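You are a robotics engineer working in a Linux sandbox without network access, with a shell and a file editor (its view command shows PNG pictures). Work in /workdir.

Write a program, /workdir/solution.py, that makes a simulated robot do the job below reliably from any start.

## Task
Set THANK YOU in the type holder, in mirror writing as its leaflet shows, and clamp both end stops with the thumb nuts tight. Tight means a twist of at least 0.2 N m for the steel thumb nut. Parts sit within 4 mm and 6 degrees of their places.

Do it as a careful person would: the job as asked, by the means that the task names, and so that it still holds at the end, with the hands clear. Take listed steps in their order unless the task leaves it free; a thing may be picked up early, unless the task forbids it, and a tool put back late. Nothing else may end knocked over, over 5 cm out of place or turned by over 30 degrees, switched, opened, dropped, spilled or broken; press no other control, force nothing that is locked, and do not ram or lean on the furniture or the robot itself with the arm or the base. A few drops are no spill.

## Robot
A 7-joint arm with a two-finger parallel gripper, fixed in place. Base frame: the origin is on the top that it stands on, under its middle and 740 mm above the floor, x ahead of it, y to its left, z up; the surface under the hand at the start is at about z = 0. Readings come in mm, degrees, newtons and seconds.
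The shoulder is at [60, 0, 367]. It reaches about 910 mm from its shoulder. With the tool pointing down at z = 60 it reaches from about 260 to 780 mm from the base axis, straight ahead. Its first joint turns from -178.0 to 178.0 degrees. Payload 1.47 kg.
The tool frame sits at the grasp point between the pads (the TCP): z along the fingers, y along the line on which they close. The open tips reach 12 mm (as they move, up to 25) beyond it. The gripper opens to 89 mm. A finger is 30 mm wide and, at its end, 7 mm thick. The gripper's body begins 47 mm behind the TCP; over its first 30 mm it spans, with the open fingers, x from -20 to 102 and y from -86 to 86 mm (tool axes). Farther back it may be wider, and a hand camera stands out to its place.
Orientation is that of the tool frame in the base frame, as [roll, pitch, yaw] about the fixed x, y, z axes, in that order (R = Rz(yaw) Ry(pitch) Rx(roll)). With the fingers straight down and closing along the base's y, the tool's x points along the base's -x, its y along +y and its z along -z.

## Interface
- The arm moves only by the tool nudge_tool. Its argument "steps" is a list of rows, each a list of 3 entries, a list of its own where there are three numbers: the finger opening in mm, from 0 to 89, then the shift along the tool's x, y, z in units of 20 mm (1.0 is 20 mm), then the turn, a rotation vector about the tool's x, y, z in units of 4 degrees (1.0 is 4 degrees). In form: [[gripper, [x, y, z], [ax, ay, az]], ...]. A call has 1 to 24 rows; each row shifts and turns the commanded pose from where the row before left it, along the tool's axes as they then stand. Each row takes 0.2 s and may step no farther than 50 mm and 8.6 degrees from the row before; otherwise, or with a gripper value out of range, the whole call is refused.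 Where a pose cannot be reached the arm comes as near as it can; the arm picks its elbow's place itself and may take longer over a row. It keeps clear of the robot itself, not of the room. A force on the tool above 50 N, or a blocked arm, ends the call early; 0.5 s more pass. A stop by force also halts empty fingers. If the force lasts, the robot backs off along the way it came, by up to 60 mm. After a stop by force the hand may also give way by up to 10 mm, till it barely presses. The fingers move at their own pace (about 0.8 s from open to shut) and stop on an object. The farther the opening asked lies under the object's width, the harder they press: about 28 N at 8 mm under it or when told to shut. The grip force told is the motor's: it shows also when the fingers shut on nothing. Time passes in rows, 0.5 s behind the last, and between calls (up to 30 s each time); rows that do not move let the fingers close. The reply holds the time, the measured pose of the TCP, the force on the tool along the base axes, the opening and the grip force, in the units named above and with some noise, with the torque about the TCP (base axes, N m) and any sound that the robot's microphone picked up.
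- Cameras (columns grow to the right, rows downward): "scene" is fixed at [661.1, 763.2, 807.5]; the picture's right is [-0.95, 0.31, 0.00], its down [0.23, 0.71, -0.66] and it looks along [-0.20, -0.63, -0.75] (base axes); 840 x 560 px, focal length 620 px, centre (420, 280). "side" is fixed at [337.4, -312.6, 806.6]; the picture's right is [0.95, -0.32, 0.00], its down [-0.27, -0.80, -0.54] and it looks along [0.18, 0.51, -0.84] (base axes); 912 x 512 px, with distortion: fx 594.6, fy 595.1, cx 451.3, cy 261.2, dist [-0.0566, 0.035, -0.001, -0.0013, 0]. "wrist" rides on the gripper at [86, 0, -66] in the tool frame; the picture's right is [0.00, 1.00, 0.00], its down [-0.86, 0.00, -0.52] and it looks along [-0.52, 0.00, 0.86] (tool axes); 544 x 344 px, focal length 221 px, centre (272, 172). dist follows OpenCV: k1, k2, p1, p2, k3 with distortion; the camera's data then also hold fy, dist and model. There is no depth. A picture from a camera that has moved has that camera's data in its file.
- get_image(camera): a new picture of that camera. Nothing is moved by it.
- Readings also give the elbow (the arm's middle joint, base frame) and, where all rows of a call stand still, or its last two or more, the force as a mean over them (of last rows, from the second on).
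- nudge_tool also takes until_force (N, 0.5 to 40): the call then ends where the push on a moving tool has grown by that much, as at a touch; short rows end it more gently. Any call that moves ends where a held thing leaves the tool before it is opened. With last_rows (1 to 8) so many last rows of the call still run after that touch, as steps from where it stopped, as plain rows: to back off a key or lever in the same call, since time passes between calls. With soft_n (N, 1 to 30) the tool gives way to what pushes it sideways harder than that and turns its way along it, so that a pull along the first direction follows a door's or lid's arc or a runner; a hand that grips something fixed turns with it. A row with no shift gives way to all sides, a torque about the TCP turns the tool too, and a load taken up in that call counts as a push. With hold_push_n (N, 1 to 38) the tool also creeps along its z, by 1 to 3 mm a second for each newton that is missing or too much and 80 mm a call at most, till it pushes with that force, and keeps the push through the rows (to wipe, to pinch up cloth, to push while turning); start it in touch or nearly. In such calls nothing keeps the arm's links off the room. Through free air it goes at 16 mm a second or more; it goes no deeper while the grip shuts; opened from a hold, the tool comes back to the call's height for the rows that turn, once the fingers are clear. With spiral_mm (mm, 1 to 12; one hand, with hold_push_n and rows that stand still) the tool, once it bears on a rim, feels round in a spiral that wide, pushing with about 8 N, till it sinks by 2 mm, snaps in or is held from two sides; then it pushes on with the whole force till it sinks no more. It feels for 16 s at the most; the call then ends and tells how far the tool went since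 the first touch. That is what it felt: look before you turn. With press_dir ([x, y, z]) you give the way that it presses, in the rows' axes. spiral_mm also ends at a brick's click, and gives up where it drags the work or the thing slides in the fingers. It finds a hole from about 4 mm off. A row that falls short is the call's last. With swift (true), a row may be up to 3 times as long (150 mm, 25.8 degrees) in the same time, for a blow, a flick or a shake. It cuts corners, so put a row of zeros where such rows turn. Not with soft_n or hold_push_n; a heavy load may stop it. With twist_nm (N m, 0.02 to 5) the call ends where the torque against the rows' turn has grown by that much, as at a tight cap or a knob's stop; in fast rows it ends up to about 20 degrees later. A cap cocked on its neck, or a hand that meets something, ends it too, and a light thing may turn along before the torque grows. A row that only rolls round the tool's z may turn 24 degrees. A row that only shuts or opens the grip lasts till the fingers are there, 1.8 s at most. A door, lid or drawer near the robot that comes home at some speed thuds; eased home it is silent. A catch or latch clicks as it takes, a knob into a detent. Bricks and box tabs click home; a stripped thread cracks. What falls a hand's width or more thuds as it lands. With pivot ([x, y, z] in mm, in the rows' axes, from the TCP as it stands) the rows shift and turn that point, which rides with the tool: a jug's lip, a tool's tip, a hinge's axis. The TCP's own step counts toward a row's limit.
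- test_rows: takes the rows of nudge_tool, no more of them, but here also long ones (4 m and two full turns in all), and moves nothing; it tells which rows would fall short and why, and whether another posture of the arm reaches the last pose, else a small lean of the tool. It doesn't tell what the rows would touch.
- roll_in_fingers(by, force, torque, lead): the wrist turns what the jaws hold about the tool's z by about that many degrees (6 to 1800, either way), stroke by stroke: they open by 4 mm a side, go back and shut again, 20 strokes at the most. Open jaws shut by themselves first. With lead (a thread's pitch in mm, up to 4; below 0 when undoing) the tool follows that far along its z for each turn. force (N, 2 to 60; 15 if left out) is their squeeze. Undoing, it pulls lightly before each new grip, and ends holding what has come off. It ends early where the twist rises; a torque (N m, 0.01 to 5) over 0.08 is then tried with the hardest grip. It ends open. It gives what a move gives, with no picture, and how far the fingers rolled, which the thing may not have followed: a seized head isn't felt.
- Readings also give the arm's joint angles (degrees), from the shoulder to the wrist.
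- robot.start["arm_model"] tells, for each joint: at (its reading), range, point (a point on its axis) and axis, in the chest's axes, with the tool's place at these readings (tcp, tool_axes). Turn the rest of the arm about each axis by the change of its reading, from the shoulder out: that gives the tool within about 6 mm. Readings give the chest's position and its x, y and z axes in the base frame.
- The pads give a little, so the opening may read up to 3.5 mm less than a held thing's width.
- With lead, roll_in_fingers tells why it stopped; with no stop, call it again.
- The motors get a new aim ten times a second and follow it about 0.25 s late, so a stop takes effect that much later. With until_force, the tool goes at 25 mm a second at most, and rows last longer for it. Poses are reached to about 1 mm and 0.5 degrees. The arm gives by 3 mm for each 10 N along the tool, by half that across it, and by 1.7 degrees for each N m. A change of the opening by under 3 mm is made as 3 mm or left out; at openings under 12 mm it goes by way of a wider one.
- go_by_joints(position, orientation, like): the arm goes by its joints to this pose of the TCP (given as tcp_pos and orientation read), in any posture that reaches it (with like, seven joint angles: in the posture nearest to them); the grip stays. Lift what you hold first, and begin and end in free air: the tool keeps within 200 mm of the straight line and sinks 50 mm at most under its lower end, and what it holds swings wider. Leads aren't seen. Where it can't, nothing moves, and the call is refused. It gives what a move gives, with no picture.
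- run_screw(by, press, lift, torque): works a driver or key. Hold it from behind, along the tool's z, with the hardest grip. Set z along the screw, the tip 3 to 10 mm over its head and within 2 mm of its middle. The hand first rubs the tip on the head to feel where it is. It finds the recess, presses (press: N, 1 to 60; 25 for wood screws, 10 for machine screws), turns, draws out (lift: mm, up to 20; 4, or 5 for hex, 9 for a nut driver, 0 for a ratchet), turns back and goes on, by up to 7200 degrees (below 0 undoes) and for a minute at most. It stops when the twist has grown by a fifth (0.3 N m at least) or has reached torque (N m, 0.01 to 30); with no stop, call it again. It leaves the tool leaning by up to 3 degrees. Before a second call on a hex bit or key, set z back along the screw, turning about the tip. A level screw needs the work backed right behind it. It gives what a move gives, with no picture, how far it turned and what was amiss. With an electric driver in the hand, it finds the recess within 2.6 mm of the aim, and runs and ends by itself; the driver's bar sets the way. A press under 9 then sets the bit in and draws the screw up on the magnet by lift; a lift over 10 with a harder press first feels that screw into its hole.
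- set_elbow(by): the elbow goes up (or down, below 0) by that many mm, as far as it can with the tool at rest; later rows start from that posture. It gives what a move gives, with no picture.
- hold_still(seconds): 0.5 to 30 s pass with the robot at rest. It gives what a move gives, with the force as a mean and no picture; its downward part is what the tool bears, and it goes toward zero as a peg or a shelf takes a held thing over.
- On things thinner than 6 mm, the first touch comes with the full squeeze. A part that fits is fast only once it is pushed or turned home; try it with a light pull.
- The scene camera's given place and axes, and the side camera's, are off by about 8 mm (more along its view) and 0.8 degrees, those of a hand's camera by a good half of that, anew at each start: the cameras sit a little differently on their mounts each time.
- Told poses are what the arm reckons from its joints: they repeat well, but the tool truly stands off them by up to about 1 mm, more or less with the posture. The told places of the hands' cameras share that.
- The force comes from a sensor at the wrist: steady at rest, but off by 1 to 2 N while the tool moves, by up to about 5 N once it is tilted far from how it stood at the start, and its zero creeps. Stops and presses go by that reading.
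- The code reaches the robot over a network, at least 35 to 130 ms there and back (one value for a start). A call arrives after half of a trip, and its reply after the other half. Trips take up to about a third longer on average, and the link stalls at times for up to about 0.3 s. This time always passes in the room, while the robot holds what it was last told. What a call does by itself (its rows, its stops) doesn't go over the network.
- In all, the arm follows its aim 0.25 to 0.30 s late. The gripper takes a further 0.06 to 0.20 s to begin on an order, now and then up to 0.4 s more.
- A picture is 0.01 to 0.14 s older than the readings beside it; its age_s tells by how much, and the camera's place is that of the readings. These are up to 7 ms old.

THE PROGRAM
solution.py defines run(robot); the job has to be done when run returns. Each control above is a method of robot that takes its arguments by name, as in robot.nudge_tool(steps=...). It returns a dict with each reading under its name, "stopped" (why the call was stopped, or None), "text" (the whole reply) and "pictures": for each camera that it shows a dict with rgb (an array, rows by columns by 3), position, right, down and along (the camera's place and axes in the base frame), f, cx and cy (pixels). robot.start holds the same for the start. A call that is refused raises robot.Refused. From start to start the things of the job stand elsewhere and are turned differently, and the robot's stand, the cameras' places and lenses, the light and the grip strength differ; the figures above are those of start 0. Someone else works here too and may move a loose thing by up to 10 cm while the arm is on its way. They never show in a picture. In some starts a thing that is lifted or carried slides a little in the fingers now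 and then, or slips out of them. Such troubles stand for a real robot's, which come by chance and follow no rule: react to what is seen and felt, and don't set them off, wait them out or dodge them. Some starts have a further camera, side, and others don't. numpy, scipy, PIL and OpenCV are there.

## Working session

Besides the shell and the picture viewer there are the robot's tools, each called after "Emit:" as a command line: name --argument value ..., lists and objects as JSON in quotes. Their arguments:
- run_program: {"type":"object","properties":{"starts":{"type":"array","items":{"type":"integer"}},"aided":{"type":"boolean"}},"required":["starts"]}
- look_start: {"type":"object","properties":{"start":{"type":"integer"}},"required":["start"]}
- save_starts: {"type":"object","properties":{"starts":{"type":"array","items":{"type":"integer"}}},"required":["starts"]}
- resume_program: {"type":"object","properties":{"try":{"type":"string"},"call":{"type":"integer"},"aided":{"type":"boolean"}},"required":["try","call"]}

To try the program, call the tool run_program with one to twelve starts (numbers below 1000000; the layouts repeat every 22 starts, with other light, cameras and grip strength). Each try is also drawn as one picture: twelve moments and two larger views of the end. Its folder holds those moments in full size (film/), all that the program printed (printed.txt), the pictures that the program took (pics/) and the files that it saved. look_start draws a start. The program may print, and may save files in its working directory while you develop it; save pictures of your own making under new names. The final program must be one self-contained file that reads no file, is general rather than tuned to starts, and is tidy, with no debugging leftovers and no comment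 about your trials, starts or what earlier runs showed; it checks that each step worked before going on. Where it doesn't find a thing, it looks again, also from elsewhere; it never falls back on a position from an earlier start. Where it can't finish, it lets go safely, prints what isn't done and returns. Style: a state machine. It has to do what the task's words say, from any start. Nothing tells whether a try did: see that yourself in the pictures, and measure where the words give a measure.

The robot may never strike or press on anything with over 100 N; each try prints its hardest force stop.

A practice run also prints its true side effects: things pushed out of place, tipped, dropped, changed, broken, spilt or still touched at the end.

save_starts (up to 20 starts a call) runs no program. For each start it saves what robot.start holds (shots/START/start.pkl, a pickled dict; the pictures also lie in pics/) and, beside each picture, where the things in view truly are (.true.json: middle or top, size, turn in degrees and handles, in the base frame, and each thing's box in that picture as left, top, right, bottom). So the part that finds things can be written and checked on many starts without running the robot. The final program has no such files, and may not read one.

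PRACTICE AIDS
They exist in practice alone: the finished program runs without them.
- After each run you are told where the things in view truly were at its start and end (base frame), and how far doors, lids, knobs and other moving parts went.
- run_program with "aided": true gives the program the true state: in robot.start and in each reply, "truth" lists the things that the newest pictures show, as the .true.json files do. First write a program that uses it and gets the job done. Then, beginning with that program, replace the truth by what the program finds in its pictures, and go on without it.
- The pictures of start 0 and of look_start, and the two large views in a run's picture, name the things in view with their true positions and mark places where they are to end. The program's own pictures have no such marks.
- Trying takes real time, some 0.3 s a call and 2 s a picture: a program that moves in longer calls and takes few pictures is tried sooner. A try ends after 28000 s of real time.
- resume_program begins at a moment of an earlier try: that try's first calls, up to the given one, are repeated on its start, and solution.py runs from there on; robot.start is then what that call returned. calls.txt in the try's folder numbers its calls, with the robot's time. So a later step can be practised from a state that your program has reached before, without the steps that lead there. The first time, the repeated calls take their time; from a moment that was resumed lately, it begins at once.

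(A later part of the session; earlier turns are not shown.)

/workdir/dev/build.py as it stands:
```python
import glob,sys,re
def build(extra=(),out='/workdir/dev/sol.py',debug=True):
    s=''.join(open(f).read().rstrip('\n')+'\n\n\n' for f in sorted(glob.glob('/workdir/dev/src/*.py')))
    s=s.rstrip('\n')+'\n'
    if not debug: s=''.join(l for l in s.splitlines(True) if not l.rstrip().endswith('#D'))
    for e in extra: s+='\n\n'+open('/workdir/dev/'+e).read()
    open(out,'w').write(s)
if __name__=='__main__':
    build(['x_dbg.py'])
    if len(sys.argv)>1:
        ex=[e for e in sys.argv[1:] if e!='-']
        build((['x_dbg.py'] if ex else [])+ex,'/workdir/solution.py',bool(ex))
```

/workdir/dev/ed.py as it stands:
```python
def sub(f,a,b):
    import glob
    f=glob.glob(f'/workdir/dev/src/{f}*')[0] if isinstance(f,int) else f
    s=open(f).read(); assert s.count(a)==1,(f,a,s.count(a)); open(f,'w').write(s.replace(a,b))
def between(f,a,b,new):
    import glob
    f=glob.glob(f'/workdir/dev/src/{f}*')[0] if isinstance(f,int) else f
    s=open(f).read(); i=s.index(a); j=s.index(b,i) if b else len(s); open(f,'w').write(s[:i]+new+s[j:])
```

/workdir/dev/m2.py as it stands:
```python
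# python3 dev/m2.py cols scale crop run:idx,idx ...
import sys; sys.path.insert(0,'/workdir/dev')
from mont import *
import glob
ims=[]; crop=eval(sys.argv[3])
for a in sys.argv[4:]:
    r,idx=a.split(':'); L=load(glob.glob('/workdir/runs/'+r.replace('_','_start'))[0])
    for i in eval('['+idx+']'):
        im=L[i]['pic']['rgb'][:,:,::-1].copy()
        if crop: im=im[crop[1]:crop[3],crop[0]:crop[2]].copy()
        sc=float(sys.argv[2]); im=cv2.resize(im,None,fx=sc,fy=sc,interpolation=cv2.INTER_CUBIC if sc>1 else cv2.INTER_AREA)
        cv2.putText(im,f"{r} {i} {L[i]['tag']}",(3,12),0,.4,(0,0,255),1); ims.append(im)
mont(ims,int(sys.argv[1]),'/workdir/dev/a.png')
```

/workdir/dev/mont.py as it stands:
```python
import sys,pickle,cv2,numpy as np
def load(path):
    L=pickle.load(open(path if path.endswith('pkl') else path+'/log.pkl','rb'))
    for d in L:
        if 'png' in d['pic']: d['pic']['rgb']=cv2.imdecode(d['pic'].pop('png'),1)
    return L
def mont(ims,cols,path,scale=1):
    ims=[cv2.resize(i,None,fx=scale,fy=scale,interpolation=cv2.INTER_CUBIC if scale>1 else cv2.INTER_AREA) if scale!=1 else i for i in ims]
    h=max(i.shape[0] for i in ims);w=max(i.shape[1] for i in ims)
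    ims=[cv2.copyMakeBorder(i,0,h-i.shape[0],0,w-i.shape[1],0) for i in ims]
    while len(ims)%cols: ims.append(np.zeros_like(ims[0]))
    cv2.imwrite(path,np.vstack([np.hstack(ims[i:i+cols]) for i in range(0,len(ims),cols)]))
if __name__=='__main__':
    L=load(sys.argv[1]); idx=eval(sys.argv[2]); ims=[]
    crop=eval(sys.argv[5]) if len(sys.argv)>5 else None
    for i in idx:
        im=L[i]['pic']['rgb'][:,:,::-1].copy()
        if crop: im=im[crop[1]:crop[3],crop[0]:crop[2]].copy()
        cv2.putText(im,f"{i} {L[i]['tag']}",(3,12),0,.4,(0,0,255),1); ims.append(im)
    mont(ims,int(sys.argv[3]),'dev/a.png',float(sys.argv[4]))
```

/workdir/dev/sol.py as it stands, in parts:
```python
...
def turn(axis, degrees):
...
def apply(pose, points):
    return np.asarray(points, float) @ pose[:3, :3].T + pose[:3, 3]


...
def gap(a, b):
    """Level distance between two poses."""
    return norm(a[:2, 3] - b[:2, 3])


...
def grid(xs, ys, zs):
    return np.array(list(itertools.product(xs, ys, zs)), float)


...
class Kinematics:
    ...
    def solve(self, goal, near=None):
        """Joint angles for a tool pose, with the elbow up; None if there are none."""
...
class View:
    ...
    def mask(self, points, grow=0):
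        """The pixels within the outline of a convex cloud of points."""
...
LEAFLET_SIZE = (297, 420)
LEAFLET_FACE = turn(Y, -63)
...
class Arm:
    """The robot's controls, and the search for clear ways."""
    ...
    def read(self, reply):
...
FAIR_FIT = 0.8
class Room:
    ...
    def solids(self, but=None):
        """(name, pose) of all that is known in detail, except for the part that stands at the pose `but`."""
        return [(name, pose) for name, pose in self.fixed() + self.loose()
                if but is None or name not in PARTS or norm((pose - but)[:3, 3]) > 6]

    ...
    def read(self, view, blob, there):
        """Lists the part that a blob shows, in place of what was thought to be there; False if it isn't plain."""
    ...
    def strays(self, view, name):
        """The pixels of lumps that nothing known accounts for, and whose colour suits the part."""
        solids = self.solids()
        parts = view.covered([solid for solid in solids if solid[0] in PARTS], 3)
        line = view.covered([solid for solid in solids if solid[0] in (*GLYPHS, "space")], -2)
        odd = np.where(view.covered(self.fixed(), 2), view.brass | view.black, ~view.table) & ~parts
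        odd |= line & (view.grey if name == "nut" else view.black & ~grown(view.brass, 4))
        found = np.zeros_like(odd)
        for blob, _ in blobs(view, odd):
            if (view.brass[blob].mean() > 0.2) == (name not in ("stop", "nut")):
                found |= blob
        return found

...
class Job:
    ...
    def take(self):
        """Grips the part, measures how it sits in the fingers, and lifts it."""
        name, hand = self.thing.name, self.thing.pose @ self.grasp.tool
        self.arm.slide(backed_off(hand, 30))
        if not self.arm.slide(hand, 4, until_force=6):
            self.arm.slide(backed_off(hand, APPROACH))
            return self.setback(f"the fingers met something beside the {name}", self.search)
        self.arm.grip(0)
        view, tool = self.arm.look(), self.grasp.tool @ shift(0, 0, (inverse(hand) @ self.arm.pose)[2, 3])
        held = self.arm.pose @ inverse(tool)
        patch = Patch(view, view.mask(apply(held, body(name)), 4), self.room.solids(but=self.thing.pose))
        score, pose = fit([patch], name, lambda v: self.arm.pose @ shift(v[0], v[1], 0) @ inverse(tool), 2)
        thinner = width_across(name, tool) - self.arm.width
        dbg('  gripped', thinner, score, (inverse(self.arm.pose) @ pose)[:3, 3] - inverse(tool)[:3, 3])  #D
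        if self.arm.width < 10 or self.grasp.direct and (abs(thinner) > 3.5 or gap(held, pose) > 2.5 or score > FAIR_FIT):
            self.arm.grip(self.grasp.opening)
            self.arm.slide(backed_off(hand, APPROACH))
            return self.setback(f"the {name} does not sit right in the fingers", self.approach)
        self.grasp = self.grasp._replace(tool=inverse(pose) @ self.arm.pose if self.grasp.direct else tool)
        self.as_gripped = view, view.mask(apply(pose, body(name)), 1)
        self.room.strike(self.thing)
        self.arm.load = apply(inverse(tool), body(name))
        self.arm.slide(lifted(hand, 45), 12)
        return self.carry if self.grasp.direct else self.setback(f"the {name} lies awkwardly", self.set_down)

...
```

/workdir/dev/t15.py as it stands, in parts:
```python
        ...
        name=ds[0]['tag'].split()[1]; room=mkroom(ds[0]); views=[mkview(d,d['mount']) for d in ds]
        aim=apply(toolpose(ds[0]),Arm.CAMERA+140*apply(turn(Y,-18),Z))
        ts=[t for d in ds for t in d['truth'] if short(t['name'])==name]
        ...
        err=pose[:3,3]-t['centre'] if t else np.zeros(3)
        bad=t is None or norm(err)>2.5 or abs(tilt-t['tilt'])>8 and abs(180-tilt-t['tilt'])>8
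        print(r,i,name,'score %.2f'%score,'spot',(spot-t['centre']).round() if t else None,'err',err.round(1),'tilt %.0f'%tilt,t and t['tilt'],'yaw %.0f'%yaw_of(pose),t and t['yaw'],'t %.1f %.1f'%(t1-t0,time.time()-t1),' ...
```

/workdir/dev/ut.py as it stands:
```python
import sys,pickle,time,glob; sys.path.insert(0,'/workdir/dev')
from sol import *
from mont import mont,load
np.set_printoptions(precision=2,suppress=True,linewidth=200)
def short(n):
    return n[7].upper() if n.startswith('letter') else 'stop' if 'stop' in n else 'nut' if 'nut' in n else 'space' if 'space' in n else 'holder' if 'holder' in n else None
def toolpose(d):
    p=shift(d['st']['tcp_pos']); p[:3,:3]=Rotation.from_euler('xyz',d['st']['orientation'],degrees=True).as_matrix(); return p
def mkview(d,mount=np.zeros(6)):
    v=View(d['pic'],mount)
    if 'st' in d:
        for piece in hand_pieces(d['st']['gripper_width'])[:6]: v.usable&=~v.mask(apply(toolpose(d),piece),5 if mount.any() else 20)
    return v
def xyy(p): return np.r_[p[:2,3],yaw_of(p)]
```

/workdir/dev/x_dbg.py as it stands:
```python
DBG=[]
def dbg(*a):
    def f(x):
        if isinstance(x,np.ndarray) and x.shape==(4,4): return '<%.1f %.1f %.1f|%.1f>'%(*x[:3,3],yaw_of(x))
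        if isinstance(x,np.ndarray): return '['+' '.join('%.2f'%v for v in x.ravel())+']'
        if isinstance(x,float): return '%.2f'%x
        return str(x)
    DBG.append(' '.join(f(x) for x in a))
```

```bash
cd /workdir/dev; grep -h "! exam" ../runs/026*/dbg.txt | wc -l; python3 - <<'E'
import re
s=open('t15.py').read()
s=s.replace("aim=apply(toolpose(ds[0]),Arm.CAMERA+140*apply(turn(Y,-18),Z))","rays=[(v.place,apply(toolpose(d),apply(turn(Y,-18),Z))-toolpose(d)[:3,3]) for v,d in zip(views,ds)]; A=sum(np.eye(3)-np.outer(r,r) for p,r in rays); b=sum((np.eye(3)-np.outer(r,r))@p for p,r in rays); g=apply(toolpose(ds[0]),Arm.CAMERA+140*apply(turn(Y,-18),Z)); aim=np.linalg.solve(A+1e-3*np.eye(3),b+1e-3*g)")
s=s.replace("abs(tilt-t['tilt'])>8 and abs(180-tilt-t['tilt'])>8","abs(tilt-t['tilt'])>8 and (len(name)==1 or abs(180-tilt-t['tilt'])>8)")
open('t15.py','w').write(s)
E
(python3 t15.py 026_0 026_7 > /tmp/a.txt &  python3 t15.py 026_15 026_4 > /tmp/b.txt; wait); cat /tmp/a.txt /tmp/b.txt | cut -c1-120; grep -n -B3 -A12 "^search T" ../runs/026_start7/dbg.txt | cut -c1-150
```

```text
38
026_0 20 U score 0.46 spot [  6. -10.  -1.] err [0.7 0.3 0. ] tilt 89 90 yaw 9 8.0 t 0.0 9.8 
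026_0 25 H score 0.25 spot [-1. -3. -4.] err [-0.3 -0.1 -0.5] tilt 90 90 yaw -23 -23.0 t 0.0 6.7 
026_0 30 space score 0.18 spot [-1. -0.  0.] err [0.1 0.  0. ] tilt 90 90 yaw 27 -82.0 t 0.0 6.0 
026_0 35 V score 0.25 spot [-0.  0. -2.] err [ 1.  -0.7  0. ] tilt 90 90 yaw 79 69.0 t 0.0 7.5 
026_0 40 N score 0.19 spot [ 1. -2. -1.] err [ 0.3 -0.6  0. ] tilt 90 90 yaw -174 -59.0 t 0.0 7.6 
026_0 45 R score 0.19 spot [-0.  0. -2.] err [ 0.3  0.2 -0.5] tilt 90 90 yaw 122 -38.0 t 0.0 7.9 
026_0 50 E score 0.24 spot [ 1. -1. -1.] err [ 0.4 -0.6  0. ] tilt 90 90 yaw 97 67.0 t 0.0 8.2 
026_0 55 T score 0.24 spot [-0.  0. -1.] err [-0.1 -0.2  0. ] tilt 90 90 yaw -176 -170.0 t 0.0 6.7 
026_0 60 A score 0.16 spot None err [0. 0. 0.] tilt 180 None yaw -58 None t 0.0 7.5 BAD
026_0 65 nut score 0.84 spot None err [0. 0. 0.] tilt 0 None yaw 4 None t 0.0 6.7 BAD
026_0 70 stop score 0.31 spot None err [0. 0. 0.] tilt 0 None yaw 53 None t 0.0 6.6 BAD
026_0 75 stop score 0.30 spot None err [0. 0. 0.] tilt 0 None yaw -142 None t 0.0 8.0 BAD
026_7 20 E score 0.26 spot [ 0. -1. -1.] err [-0.3  0.8  0. ] tilt 90 90 yaw 180 -111.0 t 0.0 8.0 
026_7 25 U score 0.22 spot [-1. -1.  1.] err [ 0.2 -0.7 -0.5] tilt 90 90 yaw -137 -136.0 t 0.0 8.1 
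026_7 35 T score 0.81 spot [-336. -759.   30.] err [-333.1 -767.4    3.5] tilt 0 90 yaw -179 168.0 t 0.0 3.2 BAD
026_7 39 stop score 0.82 spot [-50. 105.   4.] err [-62.1 108.   -0.5] tilt 0 0 yaw -9 -175.0 t 0.0 9.4 BAD
026_7 44 stop score 0.30 spot [ 5.  6. -4.] err [ 0.6 -0.3 -0.5] tilt 90 90 yaw 45 45.0 t 0.0 7.5 
026_15 26 A score 0.19 spot [ 1.  2. -2.] err [0.1 0.2 0. ] tilt 90 90 yaw 4 62.0 t 0.0 8.1 
026_15 31 T score 0.15 spot [ 0. -2. -1.] err [ 0.7 -0.1  0. ] tilt 90 90 yaw 161 136.0 t 0.0 6.8 
026_15 36 K score 0.20 spot [ 0. -1. -2.] err [0.6 0.1 0. ] tilt 90 90 yaw 105 58.0 t 0.0 7.1 
026_15 41 Y score 0.17 spot [1. 0. 1.] err [ 2.5 -0.  -0.5] tilt 90 90 yaw -83 -83.0 t 0.0 7.7 BAD
026_15 46 E score 0.19 spot [-0. -2. -1.] err [ 0.8 -1.1  0. ] tilt 90 90 yaw -134 -108.0 t 0.0 7.4 
026_15 51 U score 0.18 spot [-0.  0. -1.] err [-0.1  0.6  0. ] tilt 90 90 yaw -169 6.0 t 0.0 7.8 
026_15 56 R score 0.21 spot [-2.  3. -4.] err [ 0.1  0.4 -0.5] tilt 90 90 yaw -173 -173.0 t 0.0 7.6 
026_15 61 N score 0.16 spot [-0.  1.  1.] err [ 0.2 -0.1 -0.5] tilt 90 90 yaw 135 -46.0 t 0.0 7.2 
026_15 66 space score 0.23 spot [-0. -0.  2.] err [-0.5 -0.3 -0.5] tilt 0 180 yaw 35 -144.0 t 0.0 6.5 
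026_15 71 H score 0.15 spot [ 1. -1. -1.] err [ 0.6 -2.   0. ] tilt 90 90 yaw 78 -65.0 t 0.0 3.6 
026_15 75 nut score 0.47 spot [ 1. -5.  5.] err [ 0.4 -0.2 -0.5] tilt 0 0 yaw 66 150.0 t 0.0 8.4 
026_15 80 stop score 0.31 spot [ 0.  1. -1.] err [ 0.6 -0.2 -0.5] tilt 0 0 yaw 108 109.0 t 0.0 10.6 
026_4 20 K score 0.19 spot [ 1. -2.  0.] err [-0.  -0.2 -0.5] tilt 180 180 yaw -70 110.0 t 0.0 8.2 
026_4 25 E score 0.24 spot [-0. -0. -1.] err [-0.1 -1.6  0. ] tilt 90 90 yaw 17 -58.0 t 0.0 7.6 
026_4 30 U score 0.22 spot [ 1. -0. -1.] err [0.1 0.4 0. ] tilt 90 90 yaw -121 37.0 t 0.0 6.5 
026_4 35 T score 0.18 spot None err [0. 0. 0.] tilt 180 None yaw -63 None t 0.0 9.3 BAD
026_4 40 A score 0.17 spot None err [0. 0. 0.] tilt 90 None yaw 153 None t 0.0 5.8 BAD
026_4 45 Y score 0.22 spot None err [0. 0. 0.] tilt 90 None yaw -51 None t 0.0 2.9 BAD
026_4 55 stop score 0.62 spot None err [0. 0. 0.] tilt 85 None yaw -103 None t 0.0 4.1 BAD
026_4 60 nut score 0.30 spot None err [0. 0. 0.] tilt 0 None yaw -138 None t 0.0 4.0 BAD
026_4 65 nut score 0.40 spot None err [0. 0. 0.] tilt 0 None yaw -115 None t 0.0 3.9 BAD
84-  stray [318.88 419.40 50.00] 0.72
85-! examined U <288.2 445.2 10.5|-136.6> [-0.00 -1.00 0.00] 0.22 3
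86-_choose U <287.6 438.4 85.4|95.4>
87:search T <358.9 484.5 115.3|136.1>
88-  pic 28 call 90
89-  pic 29 call 92
90-  pic 30 call 94
91-  pic 31 call 96
92-  pic 32 call 98
93-  pic 33 call 100
94-  pic 34 call 102
95-  stray [203.89 -296.72 40.00] 0.99
96-  stray [303.89 -236.72 40.00] 0.87
97-  stray [313.89 -306.72 18.00] 0.80
98-examine T <392.3 -256.2 329.8|52.3>
99-  pic 35 call 105
```

```bash
cd /workdir; python3 dev/m2.py 3 0.9 None 026_7:27,28,29,30,31,32,33,34,35; sed -n '70,84p' runs/026_start7/dbg.txt | cut -c1-150; grep -n "T" runs/026_start7/calls.txt | head -3; sed -n '78,90p' runs/026_start7/calls.txt | cut -c1-220
```

```text
  stray [447.89 406.54 50.00] 0.88
! examined E <439.7 441.8 8.0|176.6> [-1.00 -0.00 0.00] 0.26 3
_choose E <437.4 452.6 90.4|-77.3>
search U <250.9 310.3 115.8|35.2>
  pic 23 call 71
  pic 24 call 73
  stray [286.88 449.80 7.00] 1.81
  stray [283.08 415.60 50.00] 0.81
examine U <258.3 314.3 200.0|-94.7>
  pic 25 call 75
  pic 26 call 77
  pic 27 call 79
  stray [287.68 445.80 12.00] 2.50
  stray [282.88 486.60 50.00] 0.83
  stray [318.88 419.40 50.00] 0.72
78 116.5 s go_by_joints
79 116.5 s get_image
80 121.6 s nudge_tool
81 123.5 s go_by_joints
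82 126.0 s nudge_tool
83 127.3 s nudge_tool
84 129.1 s nudge_tool
85 131.3 s nudge_tool
86 132.3 s nudge_tool
87 133.5 s nudge_tool
88 135.9 s nudge_tool
89 137.2 s go_by_joints
90 137.2 s get_image
```

View /workdir/dev/a.png

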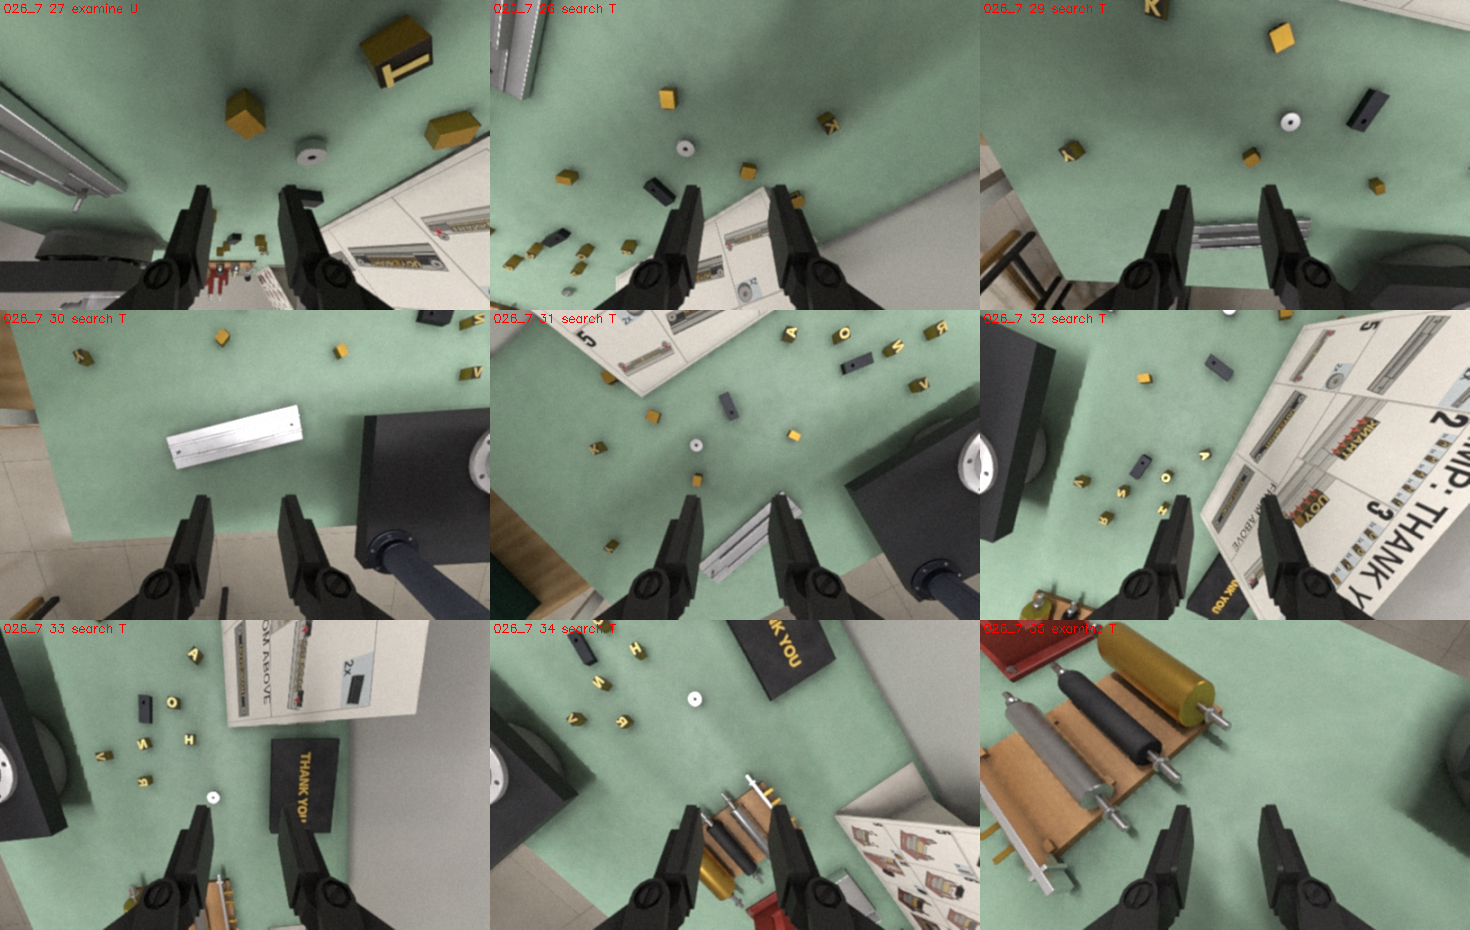

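```bash
cd /workdir/dev; python3 - <<'E'
from ed import *
sub(65,'''        odd |= line &''','''        odd &= ~view.mask(apply(self.leaflet @ LEAFLET_FACE, grid((0, length), (-width / 2, width / 2), (0,))), 4)
        odd |= line &''')
sub(65,'''        solids = self.solids()
        parts =''','''        solids, (length, width) = self.solids(), LEAFLET_SIZE
        parts =''')
sub(80,"(abs(thinner) > 3.5 or gap(held, pose) > 2.5 or score > FAIR_FIT)","(abs(thinner) > 2.5 or gap(held, pose) > 2.5 or score > FAIR_FIT)")
E
python3 build.py x_tap.py
```

```text
(no output)
```

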